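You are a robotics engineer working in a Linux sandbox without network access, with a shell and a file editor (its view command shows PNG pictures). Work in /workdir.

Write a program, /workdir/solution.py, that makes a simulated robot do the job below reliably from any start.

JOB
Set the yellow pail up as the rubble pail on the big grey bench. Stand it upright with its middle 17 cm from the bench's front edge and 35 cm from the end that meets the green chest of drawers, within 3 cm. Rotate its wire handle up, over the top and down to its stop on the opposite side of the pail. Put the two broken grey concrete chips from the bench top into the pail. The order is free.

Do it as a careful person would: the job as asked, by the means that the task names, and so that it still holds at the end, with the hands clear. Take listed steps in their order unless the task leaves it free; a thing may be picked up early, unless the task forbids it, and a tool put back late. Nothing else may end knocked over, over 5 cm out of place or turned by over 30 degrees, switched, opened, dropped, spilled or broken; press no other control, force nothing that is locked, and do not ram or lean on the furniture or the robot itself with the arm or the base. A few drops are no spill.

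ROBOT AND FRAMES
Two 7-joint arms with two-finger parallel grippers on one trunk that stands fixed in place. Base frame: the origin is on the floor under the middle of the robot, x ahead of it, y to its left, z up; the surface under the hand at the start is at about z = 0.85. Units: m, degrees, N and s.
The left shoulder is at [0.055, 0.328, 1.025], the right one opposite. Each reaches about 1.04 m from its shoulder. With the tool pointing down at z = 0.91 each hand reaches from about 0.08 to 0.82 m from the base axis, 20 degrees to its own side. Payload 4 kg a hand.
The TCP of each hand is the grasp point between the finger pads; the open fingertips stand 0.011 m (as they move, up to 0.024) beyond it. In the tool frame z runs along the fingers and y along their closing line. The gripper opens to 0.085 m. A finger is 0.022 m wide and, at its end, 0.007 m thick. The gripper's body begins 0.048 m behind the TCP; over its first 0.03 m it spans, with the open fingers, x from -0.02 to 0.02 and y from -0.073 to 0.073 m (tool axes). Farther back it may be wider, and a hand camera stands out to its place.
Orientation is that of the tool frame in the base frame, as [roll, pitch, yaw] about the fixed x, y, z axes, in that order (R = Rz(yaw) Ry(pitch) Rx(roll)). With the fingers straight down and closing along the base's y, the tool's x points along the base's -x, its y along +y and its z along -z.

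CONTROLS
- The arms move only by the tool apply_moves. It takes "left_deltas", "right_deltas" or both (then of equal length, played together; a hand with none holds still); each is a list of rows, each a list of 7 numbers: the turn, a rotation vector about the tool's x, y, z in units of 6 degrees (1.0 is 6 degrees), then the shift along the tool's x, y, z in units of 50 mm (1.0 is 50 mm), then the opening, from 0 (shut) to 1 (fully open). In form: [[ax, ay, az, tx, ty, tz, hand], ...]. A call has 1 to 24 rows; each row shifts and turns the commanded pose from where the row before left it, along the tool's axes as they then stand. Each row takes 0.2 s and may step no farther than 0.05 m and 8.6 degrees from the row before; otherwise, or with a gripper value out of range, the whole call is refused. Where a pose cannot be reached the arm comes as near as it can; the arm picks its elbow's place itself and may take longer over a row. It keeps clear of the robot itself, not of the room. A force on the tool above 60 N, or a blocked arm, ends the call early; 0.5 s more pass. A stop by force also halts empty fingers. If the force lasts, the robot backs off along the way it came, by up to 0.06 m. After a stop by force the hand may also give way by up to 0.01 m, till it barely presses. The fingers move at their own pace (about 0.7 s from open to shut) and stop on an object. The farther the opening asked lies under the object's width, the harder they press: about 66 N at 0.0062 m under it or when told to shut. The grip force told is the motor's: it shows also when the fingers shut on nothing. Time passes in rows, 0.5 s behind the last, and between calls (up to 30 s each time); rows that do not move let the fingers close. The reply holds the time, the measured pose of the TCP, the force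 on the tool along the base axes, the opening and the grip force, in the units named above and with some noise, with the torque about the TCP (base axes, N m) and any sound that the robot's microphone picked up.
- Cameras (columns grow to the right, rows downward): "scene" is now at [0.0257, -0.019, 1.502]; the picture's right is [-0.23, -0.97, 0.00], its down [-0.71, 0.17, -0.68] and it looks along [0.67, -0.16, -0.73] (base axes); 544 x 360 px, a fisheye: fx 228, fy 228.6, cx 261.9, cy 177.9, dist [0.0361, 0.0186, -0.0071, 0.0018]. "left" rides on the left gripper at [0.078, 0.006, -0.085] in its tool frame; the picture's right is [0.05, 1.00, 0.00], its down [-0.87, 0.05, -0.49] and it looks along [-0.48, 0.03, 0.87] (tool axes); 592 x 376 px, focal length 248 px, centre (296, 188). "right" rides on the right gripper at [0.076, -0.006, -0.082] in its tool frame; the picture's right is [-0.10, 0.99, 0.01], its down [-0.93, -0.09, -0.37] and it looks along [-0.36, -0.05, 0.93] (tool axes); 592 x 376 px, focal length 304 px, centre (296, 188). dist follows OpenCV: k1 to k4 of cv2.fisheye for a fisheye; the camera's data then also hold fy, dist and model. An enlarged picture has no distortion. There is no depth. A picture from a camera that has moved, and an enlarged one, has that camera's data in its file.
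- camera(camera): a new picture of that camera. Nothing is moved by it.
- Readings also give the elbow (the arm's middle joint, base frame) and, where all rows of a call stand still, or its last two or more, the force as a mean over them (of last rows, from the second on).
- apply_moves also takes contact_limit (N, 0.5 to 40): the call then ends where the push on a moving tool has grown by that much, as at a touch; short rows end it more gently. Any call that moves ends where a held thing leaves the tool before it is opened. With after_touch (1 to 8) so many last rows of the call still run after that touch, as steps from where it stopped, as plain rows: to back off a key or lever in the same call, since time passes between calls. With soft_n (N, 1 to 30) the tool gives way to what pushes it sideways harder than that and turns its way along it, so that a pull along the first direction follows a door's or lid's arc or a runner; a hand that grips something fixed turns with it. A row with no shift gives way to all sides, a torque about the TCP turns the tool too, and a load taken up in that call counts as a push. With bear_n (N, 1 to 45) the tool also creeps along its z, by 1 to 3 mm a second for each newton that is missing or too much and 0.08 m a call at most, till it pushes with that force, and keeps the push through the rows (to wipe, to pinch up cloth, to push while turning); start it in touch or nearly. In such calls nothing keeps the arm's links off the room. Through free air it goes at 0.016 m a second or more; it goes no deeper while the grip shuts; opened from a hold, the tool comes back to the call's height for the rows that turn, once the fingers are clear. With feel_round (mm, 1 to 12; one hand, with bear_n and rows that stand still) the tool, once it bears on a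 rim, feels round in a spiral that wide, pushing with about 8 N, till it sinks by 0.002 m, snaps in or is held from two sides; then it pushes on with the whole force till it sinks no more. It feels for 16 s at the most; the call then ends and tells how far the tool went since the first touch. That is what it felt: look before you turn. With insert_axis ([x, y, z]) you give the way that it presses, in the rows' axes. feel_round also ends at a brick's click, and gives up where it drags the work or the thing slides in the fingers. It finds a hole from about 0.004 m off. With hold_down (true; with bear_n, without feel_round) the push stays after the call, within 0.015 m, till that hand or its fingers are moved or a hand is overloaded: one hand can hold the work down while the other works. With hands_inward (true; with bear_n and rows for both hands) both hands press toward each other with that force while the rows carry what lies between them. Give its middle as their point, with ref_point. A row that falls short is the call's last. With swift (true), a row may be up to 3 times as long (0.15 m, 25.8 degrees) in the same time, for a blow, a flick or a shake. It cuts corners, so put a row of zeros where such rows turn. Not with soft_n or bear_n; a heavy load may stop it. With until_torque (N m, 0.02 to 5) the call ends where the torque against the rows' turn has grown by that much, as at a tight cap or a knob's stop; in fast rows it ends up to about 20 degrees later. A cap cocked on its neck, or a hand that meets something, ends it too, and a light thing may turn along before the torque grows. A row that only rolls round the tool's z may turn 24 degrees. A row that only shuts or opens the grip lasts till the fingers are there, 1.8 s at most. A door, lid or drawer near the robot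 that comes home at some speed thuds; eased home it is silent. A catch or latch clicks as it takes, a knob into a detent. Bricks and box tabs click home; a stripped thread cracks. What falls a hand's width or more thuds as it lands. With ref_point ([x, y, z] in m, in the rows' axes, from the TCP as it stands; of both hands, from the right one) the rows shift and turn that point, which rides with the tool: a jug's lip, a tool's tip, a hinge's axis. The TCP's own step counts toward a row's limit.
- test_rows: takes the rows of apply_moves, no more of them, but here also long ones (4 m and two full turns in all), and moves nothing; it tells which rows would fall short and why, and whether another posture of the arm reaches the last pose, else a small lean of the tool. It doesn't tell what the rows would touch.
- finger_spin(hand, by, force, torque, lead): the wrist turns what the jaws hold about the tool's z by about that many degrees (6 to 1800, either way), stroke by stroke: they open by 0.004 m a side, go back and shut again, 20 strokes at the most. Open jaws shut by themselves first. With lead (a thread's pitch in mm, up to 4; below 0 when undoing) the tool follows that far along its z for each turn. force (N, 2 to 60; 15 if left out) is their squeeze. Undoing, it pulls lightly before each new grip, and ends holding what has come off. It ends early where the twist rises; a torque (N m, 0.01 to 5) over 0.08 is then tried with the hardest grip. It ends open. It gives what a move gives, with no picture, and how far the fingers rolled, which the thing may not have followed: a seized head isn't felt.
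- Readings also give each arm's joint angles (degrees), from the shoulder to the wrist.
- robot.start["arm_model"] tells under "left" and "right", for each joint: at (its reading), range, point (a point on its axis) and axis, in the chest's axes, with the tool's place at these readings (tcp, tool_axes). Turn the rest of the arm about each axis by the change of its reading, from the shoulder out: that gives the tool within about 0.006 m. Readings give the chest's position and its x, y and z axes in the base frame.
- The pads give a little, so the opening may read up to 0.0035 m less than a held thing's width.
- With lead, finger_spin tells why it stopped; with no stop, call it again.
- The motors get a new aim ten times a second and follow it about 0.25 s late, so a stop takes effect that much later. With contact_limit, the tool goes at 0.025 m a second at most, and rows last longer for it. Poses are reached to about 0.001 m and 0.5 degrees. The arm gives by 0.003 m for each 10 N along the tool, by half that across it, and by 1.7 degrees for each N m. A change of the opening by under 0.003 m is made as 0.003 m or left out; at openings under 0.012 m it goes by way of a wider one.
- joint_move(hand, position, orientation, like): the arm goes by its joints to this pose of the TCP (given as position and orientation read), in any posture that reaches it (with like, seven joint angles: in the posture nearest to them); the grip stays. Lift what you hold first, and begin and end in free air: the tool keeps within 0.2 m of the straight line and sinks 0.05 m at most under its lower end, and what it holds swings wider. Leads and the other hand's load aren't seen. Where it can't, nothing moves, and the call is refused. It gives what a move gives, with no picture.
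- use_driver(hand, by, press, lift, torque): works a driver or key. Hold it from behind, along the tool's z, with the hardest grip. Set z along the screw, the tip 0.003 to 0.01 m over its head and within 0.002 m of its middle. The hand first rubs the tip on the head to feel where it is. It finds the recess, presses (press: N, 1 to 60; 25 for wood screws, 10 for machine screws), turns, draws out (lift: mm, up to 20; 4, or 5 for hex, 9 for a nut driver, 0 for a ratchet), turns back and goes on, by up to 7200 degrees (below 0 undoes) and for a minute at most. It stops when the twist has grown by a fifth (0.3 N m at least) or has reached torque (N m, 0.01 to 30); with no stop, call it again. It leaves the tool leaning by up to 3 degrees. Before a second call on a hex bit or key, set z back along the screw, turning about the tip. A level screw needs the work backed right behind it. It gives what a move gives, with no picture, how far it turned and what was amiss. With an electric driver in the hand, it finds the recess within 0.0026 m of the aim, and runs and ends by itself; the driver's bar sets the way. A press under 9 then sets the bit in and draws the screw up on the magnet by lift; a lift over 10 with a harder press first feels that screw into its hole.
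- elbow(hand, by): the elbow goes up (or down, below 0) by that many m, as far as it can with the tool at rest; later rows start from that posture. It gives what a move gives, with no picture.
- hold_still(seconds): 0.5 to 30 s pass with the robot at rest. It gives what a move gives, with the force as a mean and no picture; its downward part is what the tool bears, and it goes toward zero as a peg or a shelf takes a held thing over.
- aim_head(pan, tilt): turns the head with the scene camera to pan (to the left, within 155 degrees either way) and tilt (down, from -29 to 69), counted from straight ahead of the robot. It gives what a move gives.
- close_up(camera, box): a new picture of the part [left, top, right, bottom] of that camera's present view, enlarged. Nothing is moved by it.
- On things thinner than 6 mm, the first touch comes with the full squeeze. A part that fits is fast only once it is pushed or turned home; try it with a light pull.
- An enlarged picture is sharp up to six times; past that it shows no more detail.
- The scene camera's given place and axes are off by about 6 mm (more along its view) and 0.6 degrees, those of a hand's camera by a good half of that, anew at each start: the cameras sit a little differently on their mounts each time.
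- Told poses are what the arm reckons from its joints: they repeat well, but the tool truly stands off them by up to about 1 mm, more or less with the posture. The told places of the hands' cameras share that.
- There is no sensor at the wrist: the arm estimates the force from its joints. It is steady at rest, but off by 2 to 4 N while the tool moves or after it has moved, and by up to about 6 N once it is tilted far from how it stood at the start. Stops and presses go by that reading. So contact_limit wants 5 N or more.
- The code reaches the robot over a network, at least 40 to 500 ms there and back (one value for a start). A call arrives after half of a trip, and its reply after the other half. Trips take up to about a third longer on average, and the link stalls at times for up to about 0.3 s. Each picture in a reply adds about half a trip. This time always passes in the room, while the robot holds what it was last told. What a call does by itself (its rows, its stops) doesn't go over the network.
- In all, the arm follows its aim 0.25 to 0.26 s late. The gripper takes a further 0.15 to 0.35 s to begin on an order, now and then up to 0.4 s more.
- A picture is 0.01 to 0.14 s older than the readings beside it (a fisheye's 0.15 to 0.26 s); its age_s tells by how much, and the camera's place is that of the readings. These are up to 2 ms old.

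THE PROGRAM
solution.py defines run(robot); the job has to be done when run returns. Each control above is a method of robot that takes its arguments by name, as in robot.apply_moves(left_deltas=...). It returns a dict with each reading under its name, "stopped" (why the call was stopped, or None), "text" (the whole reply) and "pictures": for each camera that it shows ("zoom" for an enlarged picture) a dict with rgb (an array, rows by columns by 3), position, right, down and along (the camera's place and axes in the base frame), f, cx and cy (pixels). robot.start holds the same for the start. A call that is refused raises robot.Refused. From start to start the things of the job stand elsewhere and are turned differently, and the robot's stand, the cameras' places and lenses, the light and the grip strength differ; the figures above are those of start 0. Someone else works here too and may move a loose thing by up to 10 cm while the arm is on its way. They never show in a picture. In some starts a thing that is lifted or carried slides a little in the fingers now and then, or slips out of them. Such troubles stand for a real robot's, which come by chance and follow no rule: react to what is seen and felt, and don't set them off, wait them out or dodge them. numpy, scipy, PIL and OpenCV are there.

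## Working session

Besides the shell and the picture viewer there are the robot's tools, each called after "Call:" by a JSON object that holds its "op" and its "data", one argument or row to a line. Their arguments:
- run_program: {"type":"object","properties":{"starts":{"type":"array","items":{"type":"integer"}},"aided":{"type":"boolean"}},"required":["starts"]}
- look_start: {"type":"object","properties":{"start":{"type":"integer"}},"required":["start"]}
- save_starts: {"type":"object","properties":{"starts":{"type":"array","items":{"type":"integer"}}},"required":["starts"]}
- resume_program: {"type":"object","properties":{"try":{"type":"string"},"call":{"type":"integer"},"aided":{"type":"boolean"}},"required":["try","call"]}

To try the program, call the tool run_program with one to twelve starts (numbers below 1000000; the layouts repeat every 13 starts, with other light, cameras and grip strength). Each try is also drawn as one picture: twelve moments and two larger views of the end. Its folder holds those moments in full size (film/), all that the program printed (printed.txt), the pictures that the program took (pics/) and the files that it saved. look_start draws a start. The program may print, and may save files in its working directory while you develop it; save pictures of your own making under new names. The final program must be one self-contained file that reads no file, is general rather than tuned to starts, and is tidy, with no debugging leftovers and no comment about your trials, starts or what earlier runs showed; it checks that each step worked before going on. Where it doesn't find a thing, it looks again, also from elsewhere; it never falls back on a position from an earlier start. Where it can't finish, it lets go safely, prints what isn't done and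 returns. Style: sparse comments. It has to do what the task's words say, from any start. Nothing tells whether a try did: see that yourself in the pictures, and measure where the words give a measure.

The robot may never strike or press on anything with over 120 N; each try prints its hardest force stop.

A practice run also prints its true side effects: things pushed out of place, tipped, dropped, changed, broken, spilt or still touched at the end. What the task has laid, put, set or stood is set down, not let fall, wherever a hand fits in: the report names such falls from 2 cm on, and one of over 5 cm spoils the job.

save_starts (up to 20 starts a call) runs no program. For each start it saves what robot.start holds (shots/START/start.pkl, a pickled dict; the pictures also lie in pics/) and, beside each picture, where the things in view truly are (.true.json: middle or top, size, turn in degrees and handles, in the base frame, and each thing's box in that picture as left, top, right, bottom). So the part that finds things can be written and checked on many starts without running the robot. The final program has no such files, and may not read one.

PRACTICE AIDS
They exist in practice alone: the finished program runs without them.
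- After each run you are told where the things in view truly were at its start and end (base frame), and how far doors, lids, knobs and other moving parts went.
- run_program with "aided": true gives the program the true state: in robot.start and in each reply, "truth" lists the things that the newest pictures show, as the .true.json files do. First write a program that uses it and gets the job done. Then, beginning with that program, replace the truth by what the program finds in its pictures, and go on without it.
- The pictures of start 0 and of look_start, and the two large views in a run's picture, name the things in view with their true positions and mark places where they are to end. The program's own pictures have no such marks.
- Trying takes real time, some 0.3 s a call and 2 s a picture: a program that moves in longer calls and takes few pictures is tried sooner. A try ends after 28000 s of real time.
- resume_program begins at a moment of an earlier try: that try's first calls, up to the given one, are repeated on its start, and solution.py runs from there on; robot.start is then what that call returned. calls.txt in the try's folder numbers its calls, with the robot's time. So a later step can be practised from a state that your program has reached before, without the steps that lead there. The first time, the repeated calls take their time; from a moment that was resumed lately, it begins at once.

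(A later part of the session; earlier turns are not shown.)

```bash
cd /workdir && cat build.sh && wc -l dev/{core,pail,bench,chips,plan,job}.py && cat dev/job.py
```

```text
#!/bin/sh
# ./build.sh [spy]
cd /workdir/dev && cat core.py pail.py bench.py chips.py plan.py job.py ${1:+spy.py} $2 > ../solution.py && python3 -m py_compile ../solution.py && wc -l ../solution.py
  350 dev/core.py
  172 dev/pail.py
   50 dev/bench.py
  120 dev/chips.py
  144 dev/plan.py
  411 dev/job.py
 1247 total


# ---------------------------------------------------------------- the job

class Job:
    def __init__(self, robot):
        state = dict(robot.start)
        self.robot = robot
        self.arms = [Arm(robot, state, name) for name in ("left", "right")]
        self.head = Head(robot, state)
        self.sight = Sight()
        self.calibrated = set()
        self.pail = self.bench = self.aim = self.side = self.first_side = self.way_back = None
        self.inside, self.not_chips, self.cramped, self.failed_grasps = [], [], [], []
        self.surveyed = self.made_room = False
        self.vain_searches = 0
        self.deeper = self.sag = 0.0
        self.leeway = 0.02

    @property
    def height(self):
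        """The level at which a hand passes over the pail."""
        return self.sight.level + Pail.HEIGHT * self.sight.size + 0.07

    @property
    def goal(self):
        return self.bench.point(FROM_END, FROM_FRONT)

    @property
    def placed(self):
        return span(self.pail.foot - self.goal) < self.leeway

    @property
    def laid_over(self):
        return self.side not in (None, self.first_side)

    def unfold(self):
        """From any posture to elbows up and hands out at the sides."""
        for arm in self.arms:
            place, axes = arm.pose
            arm.move([(at_height(place, max(place[2], arm.rest[0][2])), axes)])
            with suppress(self.robot.Refused):
                arm.swing_to(arm.rest)

    def use(self, chosen=None):
        """Parks every arm but this one."""
        for arm in self.arms:
            if arm is not chosen and not arm.parked:
                arm.travel(arm.rest)
                if abs(arm.swivel) > 25:
                    arm.swing_to(arm.rest)
        return chosen

    def nearest(self, place):
        return min(self.arms, key=lambda arm: span(place - arm.shoulder))

    # ------------------------------------------------------------ looking

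    def look_round(self):
        """After a search in vain the hands go elsewhere and look too."""
        self.use()
        views = []
        if self.vain_searches % 3:
            for arm in self.arms:
                ahead = arm.shoulder + 0.6 * heading(25.0 * arm.side * (self.vain_searches % 3 - 1))
                arm.travel(arm.viewpoint(at_height(ahead, self.sight.level), self.height + 0.12, 0, 20))
                views.append(arm.look())
        return views + [self.head.look(at_height(0.7 * heading(pan), self.sight.level)) for pan in (-50, 0, 50)]

    def found(self, thing, name):
        self.vain_searches += thing is None
        require(thing, f"{name} is not to be seen")
        return thing

    def patch_by_head(self, place):
        return Patch(self.sight.true(self.head.close_up(place, 0.22)), self.bench, self.pail)

    def patch_by_hand(self, arm, place, spin=0.0):
        self.use(arm).travel(arm.viewpoint(place, self.height + 0.01, spin))
        return Patch(self.sight.true(enlarged(self.robot, arm.look(), place, 0.135)), self.bench, self.pail)

    def inspect(self):
        """Measures the pail, and sees what lies in it and on which side its handle is."""
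        guess = self.pail or self.found(spot_pail(self.look_round(), self.sight.level, self.sight.size), "the pail")
        arm = self.use(self.nearest(guess.foot))
        arm.opening = JAW
        views = []
        for spin in (0,) if arm in self.calibrated else (-75 * arm.side, 75 * arm.side):
            arm.travel(arm.viewpoint(guess.mouth, guess.mouth[2] + 0.2, spin, 10))
            views.append(arm.look())
        self.use()
        views.append(self.head.close_up(guess.middle, 0.26))
        self.calibrated.discard(arm)
        self.pail = self.sight.measure(views, guess)
        self.found(self.pail, "the pail's outline")
        self.inside = chips_inside(self.sight.true(views[0]), self.pail)
        self.side = handle_side(self.sight.true(views[-1]), self.pail)
        require(self.side is not None, "the handle is not seen on either stop")
        self.calibrated.add(arm)
        if self.first_side is None:
            self.first_side = self.side

    def pail_shift(self):
        """Looks how far the pail stands from where it was taken to be."""
        seen = self.sight.measure([self.head.close_up(self.pail.middle, 0.26)], self.pail)
        if not seen or span(seen.foot - self.pail.foot) < 0.005:
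            return np.zeros(3)
        shift = seen.foot - self.pail.foot
        self.pail, self.inside = seen, [place + shift for place in self.inside]
        return shift

    def pail_still(self):
        return not self.pail_shift().any()

    def survey(self):
        """Finds the bench's edges by eye and its height by touch."""
        views = [view for view in self.look_round() if view.camera == "scene"]

        def bench():
            return self.found(find_bench([self.sight.true(view) for view in views], self.pail.foot), "the bench's end")

        self.bench = bench()
        self.sight.learn_level(self.feel_level())
        self.pail = Pail(at_height(self.pail.foot, self.sight.level), self.sight.size, self.pail.spout)
        self.bench = bench()
        self.surveyed = True

    def free_spot(self, offsets):
        """A bare place on the bench, so far along it from the goal; the first offsets are preferred."""
        spots = [self.bench.point(FROM_END + along, FROM_FRONT) for along in offsets]
        patch = self.patch_by_head(spots[0])
        taken = np.vstack([patch.obstacles(), self.pail.foot] + [chip.middle for chip in patch.chips()])
        return max(spots, key=lambda p: min(span(taken - p).min(), span(self.pail.foot - p) - 0.2, 0.08))

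    def feel_level(self):
        self.use()
        spot = self.free_spot((0, 0.06, -0.06, 0.15, -0.15, 0.27, -0.27))
        arm = self.nearest(spot)
        arm.opening = 0.02
        way = arm.descent((spot + fingertip(arm.opening) * UP, tool_axes(bearing(spot - arm.shoulder))), self.height)
        with arm.reaching(way):
            require(arm.move(way[1:-1], 0.015, contact_limit=9), "something is in the way to the bench top")
            touched = arm.touch(shifted(way[-1], -0.025 * UP))
            felt = arm.pose[0][2] - fingertip(arm.opening)
        require(touched and abs(felt - spot[2]) < 0.02, "the bench top was not felt where it is seen")
        return felt

    # ------------------------------------------------------------ the chips

    def chips_in_sight(self, thorough):
        """The chips on the bench, likeliest first; if need be the hands' cameras help to look."""
        wanted, limit, chips = 2 - len(self.inside), 30 if thorough else 16, []

        def note(patch):
            seen = [replace(c, doubt=c.doubt + 9 * count_near(c.middle, self.not_chips)) for c in patch.chips()]
            seen = sorted((c for c in chips + seen if c.doubt < limit), key=lambda c: c.doubt)
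            chips[:] = [c for k, c in enumerate(seen) if not count_near(c.middle, [o.middle for o in seen[:k]])]
            return sum(c.doubt < 14 for c in chips) >= wanted

        self.use()
        places = [self.bench.point(along, deep) for deep in (0.16, 0.48) for along in (0.7, 0.42, 1.0, 0.14)]
        if not any(note(self.patch_by_head(place)) for place in places) and thorough:
            for deep, along in product((0.36, 0.12, 0.55), np.arange(0.15, 1.4, 0.22)):
                place = self.bench.point(along, deep)
                arm = self.nearest(place)
                if span(place - arm.shoulder) < 0.95 and note(self.patch_by_hand(arm, place)):
                    break
        return chips[:wanted]

    def fetch_one(self, chips):
        """Puts a chip into the pail, or else down where the other arm can take it over; false if none can be tried.

        A chip that is hard to get at waits till the pail is in its place, unless it lies there."""
        into_pail = {arm: way_into_pail(arm, self.pail, self.height, self.inside)[0] for arm in self.arms}

        def options(chips, patch=None):
            for chip, arm in product(chips, self.arms):
                due = self.placed or span(chip.middle - self.goal) < 0.2
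                if due or (into_pail[arm] < np.inf and not count_near(chip.middle, self.cramped)):
                    cost, way = way_to_chip(arm, chip, self.pail, self.height, patch, self.failed_grasps)
                    if way and (due or cost < 8):
                        yield cost + min(into_pail[arm], 6), chip, arm, way

        rough = min(options(chips), key=first, default=None)
        if not rough:
            return False
        _, guess, arm, _ = rough
        chip, patch = self.look_closely(arm, guess)
        best = min(options([chip], patch), key=first, default=None)
        if not best:
            self.cramped.append(guess.middle)
            return True
        _, _, arm, way = best
        self.pick(self.use(arm), way)
        if into_pail[arm] < np.inf:
            self.put_in(arm)
        else:
            spot = self.free_spot((0.3, 0.35, 0.26, 0.4, 0.45)) + fingertip(0.03) * UP
            self.put_down(arm, arm.descent((spot, tool_axes(bearing(spot - arm.shoulder))), self.height))
        return True

    def look_closely(self, arm, guess):
        patch = self.patch_by_hand(arm, guess.middle, (0, 40, -40)[count_near(guess.middle, self.not_chips) % 3])
        seen = [(chip.doubt + min(span(chip.middle - guess.middle) / 0.006, 9), chip) for chip in patch.chips()]
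        doubt, chip = min(seen, key=first, default=(np.inf, None))
        if doubt > 24:
            self.not_chips.append(guess.middle)
            raise Trouble("a closer look showed no chip")
        return chip, patch

    def pick(self, arm, way):
        self.way_back = way
        arm.opening = ROUND_CHIP
        with arm.reaching(way):
            require(self.pail_still(), "the pail has moved")
            self.failed_grasps.append(way[-1])
            require(arm.move(way[1:], 0.015, contact_limit=7), "the hand met something near the chip")
            if not 0.015 < arm.grip(0) < 0.052:
                arm.grip(ROUND_CHIP)
                raise Trouble("the fingers missed the chip")
        require(arm.holding, "the chip slipped out")
        self.failed_grasps.pop()

    def put_in(self, arm):
        for _ in range(3):
            way = way_into_pail(arm, self.pail, self.height, self.inside)[1]
            require(way, "the pail has moved out of reach")
            with arm.reaching(way):
                require(arm.holding, "the chip slipped out")
                if self.pail_still() and arm.move(way[1:-1], 0.015, contact_limit=9):
                    arm.set_down(way[-1])
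                    return
        raise Trouble("the hand met something on its way into the pail")

    def put_down(self, arm, way):
        with arm.reaching(way):
            arm.move(way[1:-1], 0.015, contact_limit=9)
            arm.set_down(way[-1])

    def empty_hands(self):
        for arm in self.arms:
            if arm.holding:
                self.put_down(arm, self.way_back)

    # ------------------------------------------------------------ the pail and its handle

    def make_room(self):
        """Eases the hammer back by its neck, once and only a little, if its sprung rod is in the pail's way."""
        self.use()
        in_the_way = self.patch_by_head(self.goal).rod_within(self.goal, Pail.FOOT * self.pail.size)
        if not in_the_way:
            return
        neck, along = in_the_way
        arm = self.nearest(neck)
        arm.opening = 2 * ASTRIDE_ROD
        bears = at_height(neck - 0.024 * heading(along), self.sight.level + 0.01 + fingertip(ASTRIDE_ROD)), tool_axes(along)
        way = arm.descent(shifted(bears, -0.018 * heading(along)), self.height)
        with arm.reaching(way):
            require(arm.move(way[1:], 0.015, contact_limit=7), "the hand met something near the hammer")
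            arm.grip(ASTRIDE_ROD)
            self.made_room = True
            arm.move([bears, shifted(bears, 0.028 * unit(at_height(way[-1][0] - self.goal, 0)))], 0.003, contact_limit=20)
            arm.move([shifted(arm.pose, -0.01 * heading(along))])
            arm.grip(2 * ASTRIDE_ROD)
            arm.rise(self.height)

    def choose_place(self, chips):
        """The freest point close by the goal, and how high the pail has to be lifted to get there."""
        start = self.pail.foot
        if span(start - self.goal) < 0.25:
            return self.goal if self.aim is None else self.aim, LOW_LIFT
        self.use()
        things = np.vstack([self.patch_by_head(place).obstacles() for place in (self.goal, (start + self.goal) / 2)])
        things = np.vstack([things[span(things - start) > 0.2]] + [chip.middle for chip in chips])

        def room(place):
            return span(things - place).min(initial=1) - Pail.FOOT * self.pail.size

        places = [self.goal + shift * heading(a) for shift in (0, 0.004, 0.008, 0.012) for a in range(0, 360, 20)]
        place = max(places, key=lambda p: min(room(p), 0.012))
        clear = all(room(p) > 0.015 for p in np.linspace(start, place, 20)[:-5])
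        return place, LOW_LIFT if clear else HIGH_LIFT

    def bring_pail(self, chips):
        """Takes the pail to its place, turned so that its handle can be laid over.

        If the arms couldn't do that there, the pail is at first only turned."""
        if not self.made_room and span(self.pail.foot - self.goal) > 0.35:
            self.make_room()
        self.aim, lift = self.choose_place(chips)
        place, spouts = self.aim, [self.pail.spout]
        if not self.laid_over:
            there, here = (best_spout(self.arms, self.pail, p) for p in (self.goal, self.pail.foot))
            if there[0] < min(SWING_EASE, here[0]):
                there, place, lift = here, self.pail.foot, LOW_LIFT
            spouts = [there[1], there[1] + 180]
        if span(self.pail.foot - self.goal) < 0.04:
            self.leeway = min(self.leeway + 0.0015, 0.0245)
        self.not_chips.clear()
        self.carry(*best_carry(self.arms, self.pail, self.side, place, spouts), lift)

    def carry(self, arm, carried, lift):
        """The hanging pail's foot swings toward the hand; where it lands so, the next carry allows for that."""
        grasp = carried[0]
        to_foot = grasp[1].T @ (self.pail.foot - grasp[0])
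        away = unit(at_height(carried[-1][1] @ to_foot, 0))
        carried = carried[1:-1] + [shifted(carried[-1], self.sag * away)]
        way = self.use(arm).descent(grasp, self.height)
        arm.opening = ROUND_RIM
        arm.travel(way[0])
        require(self.pail_still(), "the pail has moved")
        try:
            require(arm.move(way[1:], 0.01, contact_limit=7), "the hand met something near the rim")
            require(self.pail_still(), "the pail has moved")
            require(0.003 < arm.grip(0.04, 0.025, 0.015, 0) < 0.018, "the fingers missed the pail's rim")
            moved = (arm.move([shifted(grasp, lift * UP)], 0.004)
                     and arm.move([shifted(pose, lift * UP) for pose in carried], 0.025, 5))
            place, axes = arm.pose
            self.pail.foot = at_height(place + axes @ to_foot, self.sight.level)
            for _ in range(2):
                if arm.pose[0][2] > grasp[0][2] + 0.005:
                    arm.touch((at_height(place, grasp[0][2] - 0.001), axes))
            require(moved, "the pail did not come all the way")
        finally:
            arm.grip(*np.linspace(arm.width, ROUND_RIM, 9)[1:])
            arm.rise(self.height)
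        self.sag = np.clip(-0.8 * self.pail_shift() @ away, 0, 0.02)

    def lay_over(self, swing):
        arm = self.use(swing.arm)
        way = swing.approach(swing.FIRST)
        arm.opening = ROUND_GRIP
        arm.travel(way[0])
        try:
            for pose in way:
                require(arm.move([pose], 0.01, contact_limit=8), "the hand met something near the handle")
                require(self.pail_still(), "the pail has moved")
            self.raise_handle(arm, swing)
            require(arm.move(swing.arc(95, 162), 0.02), "the handle did not come all the way")
            arm.move(swing.arc(162, swing.LAST), 0.01, contact_limit=9)
        finally:
            if arm.opening < ROUND_GRIP:
                arm.grip(LOOSE, ROUND_GRIP)
                way = swing.approach(swing.angle_reached())
            arm.withdraw(way, 0.008)

    def raise_handle(self, arm, swing):
        firm = arm.grip(LOOSE, PINCH)
        if firm < Pail.GRIP * self.pail.size - 0.001:
            self.deeper = min(self.deeper + 0.002, 0.004)
            raise Trouble("the fingers did not get far enough round the handle's grip")
        past_rim = swing.arc(swing.FIRST, 18)
        free = arm.move(past_rim, 0.01, contact_limit=9)
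        if not free or tipped(self.sight.true(arm.look()), self.pail, bearing(swing.out)):
            arm.withdraw(past_rim, 0.004)
            self.deeper -= 0.0025
            raise Trouble("the handle did not come past the rim")
        require(arm.move(swing.arc(23, 90), 0.02), "the handle did not come up")
        for loss in (0.0002, 0.0006):
            if arm.width < firm - loss:  # the round grip has crept toward the fingertips
                arm.grip(LOOSE)
                swing.bite += 0.0015
                arm.move([swing.pose(90)])
                arm.grip(PINCH)

    # ------------------------------------------------------------ the order of things

    def advance(self):
        """Sees how things stand and does the next step; true when none is left."""
        self.empty_hands()
        self.inspect()
        if not self.surveyed:
            self.survey()
        if not self.left_to_do():
            return True
        chips = self.chips_in_sight(self.placed and self.laid_over) if len(self.inside) < 2 else []
        if chips and self.fetch_one(chips):
            return False
        require(not (self.placed and self.laid_over), "a chip is not to be found within reach")
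        swing = best_swing(self.arms, self.pail, self.side, self.deeper)
        if self.laid_over or swing.ease() < 1:
            self.bring_pail(chips)
        elif self.placed or best_spout(self.arms, self.pail, self.goal)[0] < SWING_EASE:
            self.lay_over(swing)
        else:
            self.bring_pail(chips)
        return False

    def left_to_do(self):
        steps = {"standing the pail in its place": self.pail and self.surveyed and self.placed,
                 "laying the handle over": self.laid_over,
                 "putting both chips into the pail": len(self.inside) >= 2}
        return [step for step, done in steps.items() if not done]


def run(robot):
    def attempt(step):
        try:
            return step()
        except (Trouble, robot.Refused) as trouble:
            print("Trouble:", trouble)
            return False

    job = Job(robot)
    job.unfold()
    if any(attempt(job.advance) for _ in range(24)):
        print("The pail stands in its place, with its handle laid over and both chips in it.")
        return
    attempt(job.empty_hands)
    attempt(job.use)
    print("Not done:", "; ".join(job.left_to_do()) or "the last check")
```

```bash
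cd /workdir && cat dev/core.py && cat dev/t11.py
```

```text
"""Sets the yellow pail in its place, puts the two concrete chips into it and lays its handle over."""
from contextlib import contextmanager, suppress
from copy import copy
from dataclasses import dataclass, replace
from itertools import product, repeat
from operator import itemgetter

import cv2
import numpy as np
from scipy import ndimage
from scipy.optimize import least_squares
from scipy.spatial.transform import Rotation

UP = np.array([0.0, 0.0, 1.0])
FROM_FRONT, FROM_END = 0.17, 0.35  # the pail's place on the bench
JAW, ROUND_CHIP, ROUND_RIM, ASTRIDE_ROD = 0.085, 0.062, 0.06, 0.021  # openings
ROUND_GRIP, LOOSE, PINCH = 0.038, 0.028, 0.014  # openings for the handle
CHIP = 0.024  # a chip's height
LOW_LIFT, HIGH_LIFT = 0.016, 0.07
SWING_EASE = 3  # degrees that the joints should have to spare for the handle

first = itemgetter(0)


class Trouble(Exception):
    """A step did not work out."""


def require(condition, otherwise):
    if not condition:
        raise Trouble(otherwise)


# ---------------------------------------------------------------- geometry

def unit(v):
    return v / np.linalg.norm(v, axis=-1, keepdims=True)


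def heading(deg):
    a = np.radians(deg)
    return np.stack([np.cos(a), np.sin(a), np.zeros_like(a)], -1)


def bearing(v):
    return np.degrees(np.arctan2(v[..., 1], v[..., 0]))


def span(v):
    return np.hypot(v[..., 0], v[..., 1])


def count_near(place, others):
    return sum(span(place - other) < 0.03 for other in others)


def wrap(deg):
    return (deg + 180.0) % 360.0 - 180.0


def at_height(p, z):
    return np.array([p[0], p[1], z])


def turn(axis, deg):
    return cv2.Rodrigues(unit(np.asarray(axis, float)) * np.radians(deg))[0]


def tool_axes(spin, toward=0.0, tilt=0.0):
    """Fingers down with the camera on the side `spin`, then tipped toward a bearing."""
    x = heading(spin)
    down = np.array([[x[0], x[1], 0], [x[1], -x[0], 0], [0, 0, -1.0]])
    return turn(heading(toward - 90), tilt) @ down


def between(a, b, step, degrees=7.0):
    rot = Rotation.from_matrix(a[1].T @ b[1]).as_rotvec()
    n = int(np.ceil(max(np.linalg.norm(b[0] - a[0]) / step, np.degrees(np.linalg.norm(rot)) / degrees, 1)))
    return [(a[0] + (b[0] - a[0]) * k / n, a[1] @ cv2.Rodrigues(rot * k / n)[0]) for k in range(1, n + 1)]


def densely(way, step, degrees=7.0):
    return way[:1] + [pose for a, b in zip(way, way[1:]) for pose in between(a, b, step, degrees)]


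def shifted(pose, by):
    return pose[0] + by, pose[1]


def fingertip(opening):
    """How far the fingers reach beyond the TCP; they swing on links."""
    return np.sqrt(0.057 ** 2 - (opening / 2 - 0.005) ** 2) - 0.032


class View:
    """A picture with its camera's model."""

    def __init__(self, picture, camera):
        self.camera = camera
        self.rgb = np.ascontiguousarray(picture["rgb"], np.uint8)
        self.eye = np.array(picture["position"], float)
        self.axes = np.array([picture["right"], picture["down"], picture["along"]], float)
        self.focal = np.array([picture["f"], picture.get("fy", picture["f"])], float)
        self.middle = np.array([picture["cx"], picture["cy"]]) - 0.5
        self.fisheye = picture.get("model") == "fisheye"
        if self.fisheye:
            self.angles = np.linspace(0, 1.7, 400)
            self.radii = self.angles * np.polyval([*picture["dist"][::-1], 1], self.angles ** 2)

    def pixels(self, points):
        c = (points - self.eye) @ self.axes.T
        if self.fisheye:
            r = np.maximum(span(c), 1e-9)
            scale = np.interp(np.arctan2(r, c[..., 2]), self.angles, self.radii) / r
        else:
            scale = 1 / np.maximum(c[..., 2], 1e-4)
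        return c[..., :2] * scale[..., None] * self.focal + self.middle

    def rays(self, pixels):
        xy = (pixels - self.middle) / self.focal
        z = np.ones(xy.shape[:-1])
        if self.fisheye:
            r = np.maximum(span(xy), 1e-9)
            z = r / np.tan(np.interp(r, self.radii, self.angles))
        return unit(np.concatenate([xy, z[..., None]], -1) @ self.axes)

    def on_level(self, pixels, z):
        d = self.rays(pixels)
        return self.eye + d * ((z - self.eye[2]) / np.minimum(d[..., 2:], -1e-3))

    def covered(self, points):
        """The pixels within the outline of the points."""
        outline = cv2.convexHull(np.clip(self.pixels(points), -2e4, 2e4).astype(np.int32))
        return cv2.fillConvexPoly(np.zeros(self.rgb.shape[:2], np.uint8), outline, 1) > 0

    def sample(self, image, points, outside=0):
        """The image's values at a 2-D array of points."""
        uv = np.clip(self.pixels(points), -9, 9999).astype(np.float32)
        return cv2.remap(image, uv, None, cv2.INTER_LINEAR, borderValue=(outside,) * 3)


def enlarged(robot, view, target, radius):
    middle = view.pixels(target)
    half = view.focal[0] * np.arctan2(radius, np.linalg.norm(target - view.eye))
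    box = np.clip([middle - half, middle + half], 0, view.rgb.shape[1::-1]).round().astype(int)
    return View(robot.close_up(camera=view.camera, box=box.ravel().tolist())["pictures"]["zoom"], view.camera)


# ---------------------------------------------------------------- arms and head

class Arm:
    def __init__(self, robot, state, name):
        self.robot, self.state, self.name = robot, state, name
        self.side = 1 if name == "left" else -1
        model = state["arm_model"][name]
        joints = np.array(model["point"] + [model["tcp"]]) + state["chest position"]
        self.shoulder = at_height(joints[0], joints[1, 2])
        self.links = [np.linalg.norm(joints[b] - joints[a]) for a, b in ((1, 3), (3, 5), (5, 7))]
        out = 87 * self.side
        self.rest = self.shoulder + 0.39 * heading(out) + 0.2 * UP, tool_axes(out, out, 5)
        self.opening = JAW

    @property
    def pose(self):
        axes = Rotation.from_euler("xyz", self.state[self.name + "_orientation"], degrees=True).as_matrix()
        return np.array(self.state[self.name + "_position"], float), axes

    @property
    def width(self):
        return self.state[self.name + "_width"]

    @property
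    def holding(self):
        return self.opening == 0 and self.width > 0.015

    @property
    def parked(self):
        return np.linalg.norm(self.pose[0] - self.rest[0]) < 0.02

    @property
    def swivel(self):
        return self.state[self.name + "_joint angles"][2]

    def joints(self, poses):
        """Elbow-up joint angles for the poses: swing, shoulder, elbow and the three of the wrist."""
        upper, fore, hand = self.links
        axes = np.array([pose[1] for pose in poses])
        wrist = np.array([pose[0] for pose in poses]) - hand * axes[:, :, 2] - self.shoulder
        swing = np.arctan2(wrist[:, 1], wrist[:, 0])
        elbow = np.arccos(np.clip(((wrist ** 2).sum(1) - upper ** 2 - fore ** 2) / (2 * upper * fore), -1, 1))
        lift = np.arctan2(span(wrist), wrist[:, 2]) - np.arctan2(fore * np.sin(elbow), upper + fore * np.cos(elbow))
        m = Rotation.from_euler("ZY", np.c_[swing, lift + elbow]).inv().as_matrix() @ axes
        return np.degrees(np.c_[swing, lift, elbow, np.arctan2(m[:, 1, 2], m[:, 0, 2]),
                                np.arccos(np.clip(m[:, 2, 2], -1, 1)), np.arctan2(-m[:, 2, 1], m[:, 2, 0])])

    def pose_of(self, q):
        upper = turn(UP, q[0]) @ turn([0, 1, 0], q[1])
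        fore = upper @ turn([0, 1, 0], q[2])
        hand = fore @ turn(UP, q[3]) @ turn([0, 1, 0], q[4]) @ turn(UP, q[5] + 180)
        return self.shoulder + np.c_[upper[:, 2], fore[:, 2], hand[:, 2]] @ self.links, hand

    def ease(self, poses):
        """For each pose, the degrees to spare at its tightest joint."""
        swing, lift, elbow, roll, bend, spin = self.joints(poses).T
        swing = swing * self.side
        return np.min([(150 - swing) / 2, swing + 75, (lift + 45) / 2, (elbow - 18) / 1.5, 143 - elbow,
                       (130 - abs(roll)) / 2, 116 - bend, bend - 12, (168 - abs(spin)) / 2.5], 0)

    def easiest(self, poses, enough=9):
        """The first pose that is well within reach, or else the best."""
        return poses[np.minimum(self.ease(poses), enough).argmax()]

    def descent(self, pose, height):
        """A way from that height down to the pose, about along the fingers, leaning where the reach requires it."""
        end, axes = pose
        back = -at_height(axes[:, 2], -max(0.9, abs(axes[2, 2]), 2.2 * span(axes[:, 2])))
        across = heading(bearing(end - self.shoulder) - 90)
        leans = [turn(across, lean) @ axes for lean in range(0, 41, 4)]
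        line = [end + back * rise / back[2] for rise in np.linspace(height - end[2], 0.035, 4)]
        return [self.easiest([(p, lean) for lean in leans], 4) for p in line[:3]] + [(line[3], axes), pose]

    def balls(self, poses, opening):
        """Middles and radii of balls that enclose the hand and the forearm at each pose."""
        half = opening / 2
        finger = (half + 0.002, fingertip(opening) - 0.008, 0.012), (half + 0.008, -0.025, 0.018), (0.05, -0.07, 0.025)
        hand = np.array([(0, side * y, z, r) for y, z, r in finger for side in (1, -1)]
                        + [(0.075, 0, -0.095, 0.033), (0.07, 0, -0.13, 0.038), (-0.01, 0, -0.12, 0.048)]
                        + [(0, 0, z, 0.047) for z in np.arange(-0.16, -0.32, -0.03)])
        middles = np.array([p + hand[:, :3] @ axes.T for p, axes in poses])
        swing, lift, elbow = self.joints(poses)[:, :3].T
        slope = np.radians(lift + elbow)[:, None]
        forearm = np.sin(slope) * heading(swing) + np.cos(slope) * UP
        back = np.arange(0.04, 0.3, 0.04)
        return (np.concatenate([middles, middles[:, -1:] - forearm[:, None] * back[:, None]], 1),
                np.r_[hand[:, 3], np.full(len(back), 0.045)])

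    def rows(self, poses, openings):
        p, axes = self.pose
        rows = []
        for (q, new), opening in zip(poses, openings):
            rot = np.degrees(Rotation.from_matrix(axes.T @ new).as_rotvec())
            rows.append(np.r_[rot / 6, axes.T @ (q - p) / 0.05, opening / JAW].tolist())
            p, axes = q, new
        return {self.name + "_deltas": rows}

    def move(self, way, step=0.03, degrees=7.0, **options):
        """Goes through the poses; false if it was stopped or fell short."""
        poses = densely([self.pose] + way, step, degrees)
        for k in range(1, len(poses), 24):
            part = poses[k:k + 24]
            self.state.update(self.robot.apply_moves(**self.rows(part, repeat(self.opening)), **options))
            if self.state["stopped"] or len(between(self.pose, part[-1], 0.012, 1.5 if k + 24 < len(poses) else 4)) > 1:
                return False
        return True

    def withdraw(self, way, step=0.03):
        """Back to the beginning of a way, from wherever on it the hand is."""
        poses = densely(way, step)
        here = np.argmin([np.linalg.norm(p - self.pose[0]) for p, _ in poses])
        return self.move(poses[max(here - 1, 0)::-1], 1.5 * step, 8)

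    def rise(self, height):
        """Up out of whatever is round the hand; a slip may stop it on the way."""
        for _ in range(3):
            if self.pose[0][2] < height - 0.02:
                self.move(self.descent(self.pose, height)[-2::-1], 0.012)

    @contextmanager
    def reaching(self, way):
        """Brings the hand to the beginning of a way, and back there afterward whatever happens."""
        self.travel(way[0])
        if abs(self.swivel) > 25:
            self.state.update(self.robot.elbow(hand=self.name, by=0.2))
        try:
            yield
        finally:
            self.withdraw(way)
            self.rise(way[0][0][2])

    def touch(self, pose):
        """Creeps toward the pose; true if it met something."""
        self.move([pose], 0.002, contact_limit=6)
        return bool(self.state["stopped"])

    def set_down(self, pose):
        """Lowers the chip in the hand till it lands, and lets it go. An early touch is tried once more."""
        for _ in range(2):
            if self.holding and self.pose[0][2] > pose[0][2] + 0.008:
                self.touch(shifted(pose, -0.012 * UP))
        require(self.holding, "the chip slipped out")
        self.move([shifted(self.pose, 0.001 * UP)])
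        self.grip(self.width + 0.008, self.width + 0.022)

    def grip(self, *openings):
        rows = [[0.0] * 6 + [float(min(w / JAW, 1))] for w in openings + openings[-1:]]
        self.opening = min(openings[-1], JAW)
        self.state.update(self.robot.apply_moves(**{self.name + "_deltas": rows}))
        return self.width

    def swing_to(self, pose):
        swing, lift, elbow, roll, bend, spin = self.joints([pose])[0].tolist()
        s = self.side
        self.state.update(self.robot.joint_move(
            hand=self.name, position=pose[0].tolist(), like=[-s * swing, lift, 0, elbow, s * roll, bend, s * spin],
            orientation=Rotation.from_matrix(pose[1]).as_euler("xyz", degrees=True).tolist()))

    def travel(self, pose):
        """Through free air, by even joint motion, never under the lower of the two ends."""
        a, b = self.joints([self.pose, pose])
        floor = min(self.pose[0][2], pose[0][2])
        way = [self.pose_of(q) for q in np.linspace(a, b, int(abs(b - a).max() / 12) + 2)[1:-1]]
        if not self.move([(at_height(p, max(p[2], floor)), axes) for p, axes in way] + [pose], 0.035, 6.5):
            require(not self.state["stopped"], f"the {self.name} arm was stopped on its way")
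            self.swing_to(pose)

    def look(self):
        return View(self.robot.camera(camera=self.name)["pictures"][self.name], self.name)

    def viewpoint(self, target, height, spin=0.0, slant=0):
        """A pose at that height from which the camera sees the target clear of the fingers, as steeply as it can."""
        out = bearing(target - self.shoulder)
        poses = []
        for tilt in range(slant, 55, 5):
            gaze = tool_axes(out + spin, out, tilt)
            axes = gaze @ turn([0, 1, 0], 18)
            near = target - axes @ [0.077, 0, -0.083]
            poses.append((near + gaze[:, 2] * (height - near[2]) / gaze[2, 2], axes))
        return self.easiest(poses)


class Head:
    def __init__(self, robot, state):
        self.robot = robot
        self.view = View(state["pictures"]["scene"], "scene")
        self.neck = self.view.eye - 0.1 * self.view.axes[2]

    def aim(self, target):
        d = target - self.neck
        self.robot.aim_head(pan=float(np.clip(bearing(d), -150, 150)),
                            tilt=float(np.clip(np.degrees(np.arctan2(-d[2], span(d))), 0, 68)))
        self.robot.hold_still(seconds=0.5)

    def look(self, target):
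        self.aim(target)
        return View(self.robot.camera(camera="scene")["pictures"]["scene"], "scene")

    def close_up(self, target, radius):
        self.aim(target)
        ahead = self.neck + self.view.axes[2] * np.linalg.norm(target - self.neck)
        return enlarged(self.robot, self.view, ahead, radius)

def run(robot):
    state = dict(robot.start); state.update(robot.camera(camera="left"))
    import pickle
    state.setdefault("arm_model", MODEL)
    if "left_position" not in state: state.update(robot.hold_still(seconds=0.5))
    arm = Arm(robot, state, "left"); arm.opening = 0
    def show(tag):
        t = [t for t in robot.camera(camera="left")["truth"] if t["name"] == "bucket"]
        print(tag, arm.pose[0], arm.width, t and (t[0]["centre"], t[0].get("tilt")))
    show("held")
    for w in np.linspace(arm.width, ROUND_RIM, 9)[1:]:
        arm.grip(w); show("open")
    arm.rise(1.16); show("risen")
MODEL = {'left': {'at': [-107.99, -18.86, -78.95, 89.77, -18.65, 93.59, -151.55], 'range': [[-175.0, 175.0], [-126.0, 126.0], [-175.0, 175.0], [2.0, 145.0], [-175.0, 175.0], [-117.0, 117.0], [-175.0, 175.0]], 'point': [[0.06, 0.33, -0.1284], [0.0549, 0.3283, 0.0], [0.0698, 0.2617, 0.1991], [0.0938, 0.1917, 0.3961], [0.2798, 0.2854, 0.4078], [0.3729, 0.3355, 0.4148], [0.3736, 0.3353, 0.2473]], 'axis': [[0.0, 0.0, -1.0], [-0.9511, -0.3089, 0.0], [0.0999, -0.3075, 0.9463], [-0.4691, 0.8241, 0.3173], [0.8779, 0.4744, 0.0657], [-0.4753, 0.8798, -0.0018], [0.0036, -0.0001, -1.0]], 'slides': [False, False, False, False, False, False, False], 'tcp': [0.3741, 0.3353, 0.1053], 'tool_axes': [[-1.0, 0.0012, -0.0036], [0.0012, 1.0, -0.0001], [0.0036, -0.0001, -1.0]]}, 'right': {'at': [134.17, -38.27, 89.92, 72.14, 39.63, 104.01, 147.0], 'range': [[-175.0, 175.0], [-126.0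, 126.0], [-175.0, 175.0], [2.0, 145.0], [-175.0, 175.0], [-117.0, 117.0], [-175.0, 175.0]], 'point': [[0.06, -0.33, -0.1284], [0.0639, -0.3263, 0.0], [0.1592, -0.4153, 0.1652], [0.2465, -0.5052, 0.3343], [0.4128, -0.3916, 0.3886], [0.4989, -0.3356, 0.4142], [0.4987, -0.3354, 0.2467]], 'axis': [[0.0, 0.0, 1.0], [-0.7173, -0.6968, 0.0], [-0.4315, 0.4443, -0.7851], [-0.548, 0.5623, 0.6193], [-0.8144, -0.5276, -0.2416], [-0.5438, 0.8392, 0.0005], [0.0006, -0.0002, 1.0]], 'slides': [False, False, False, False, False, False, False], 'tcp': [0.4987, -0.3354, 0.1047], 'tool_axes': [[-1.0, 0.0009, 0.0006], [0.0009, 1.0, 0.0002], [-0.0006, 0.0002, -1.0]]}}
```

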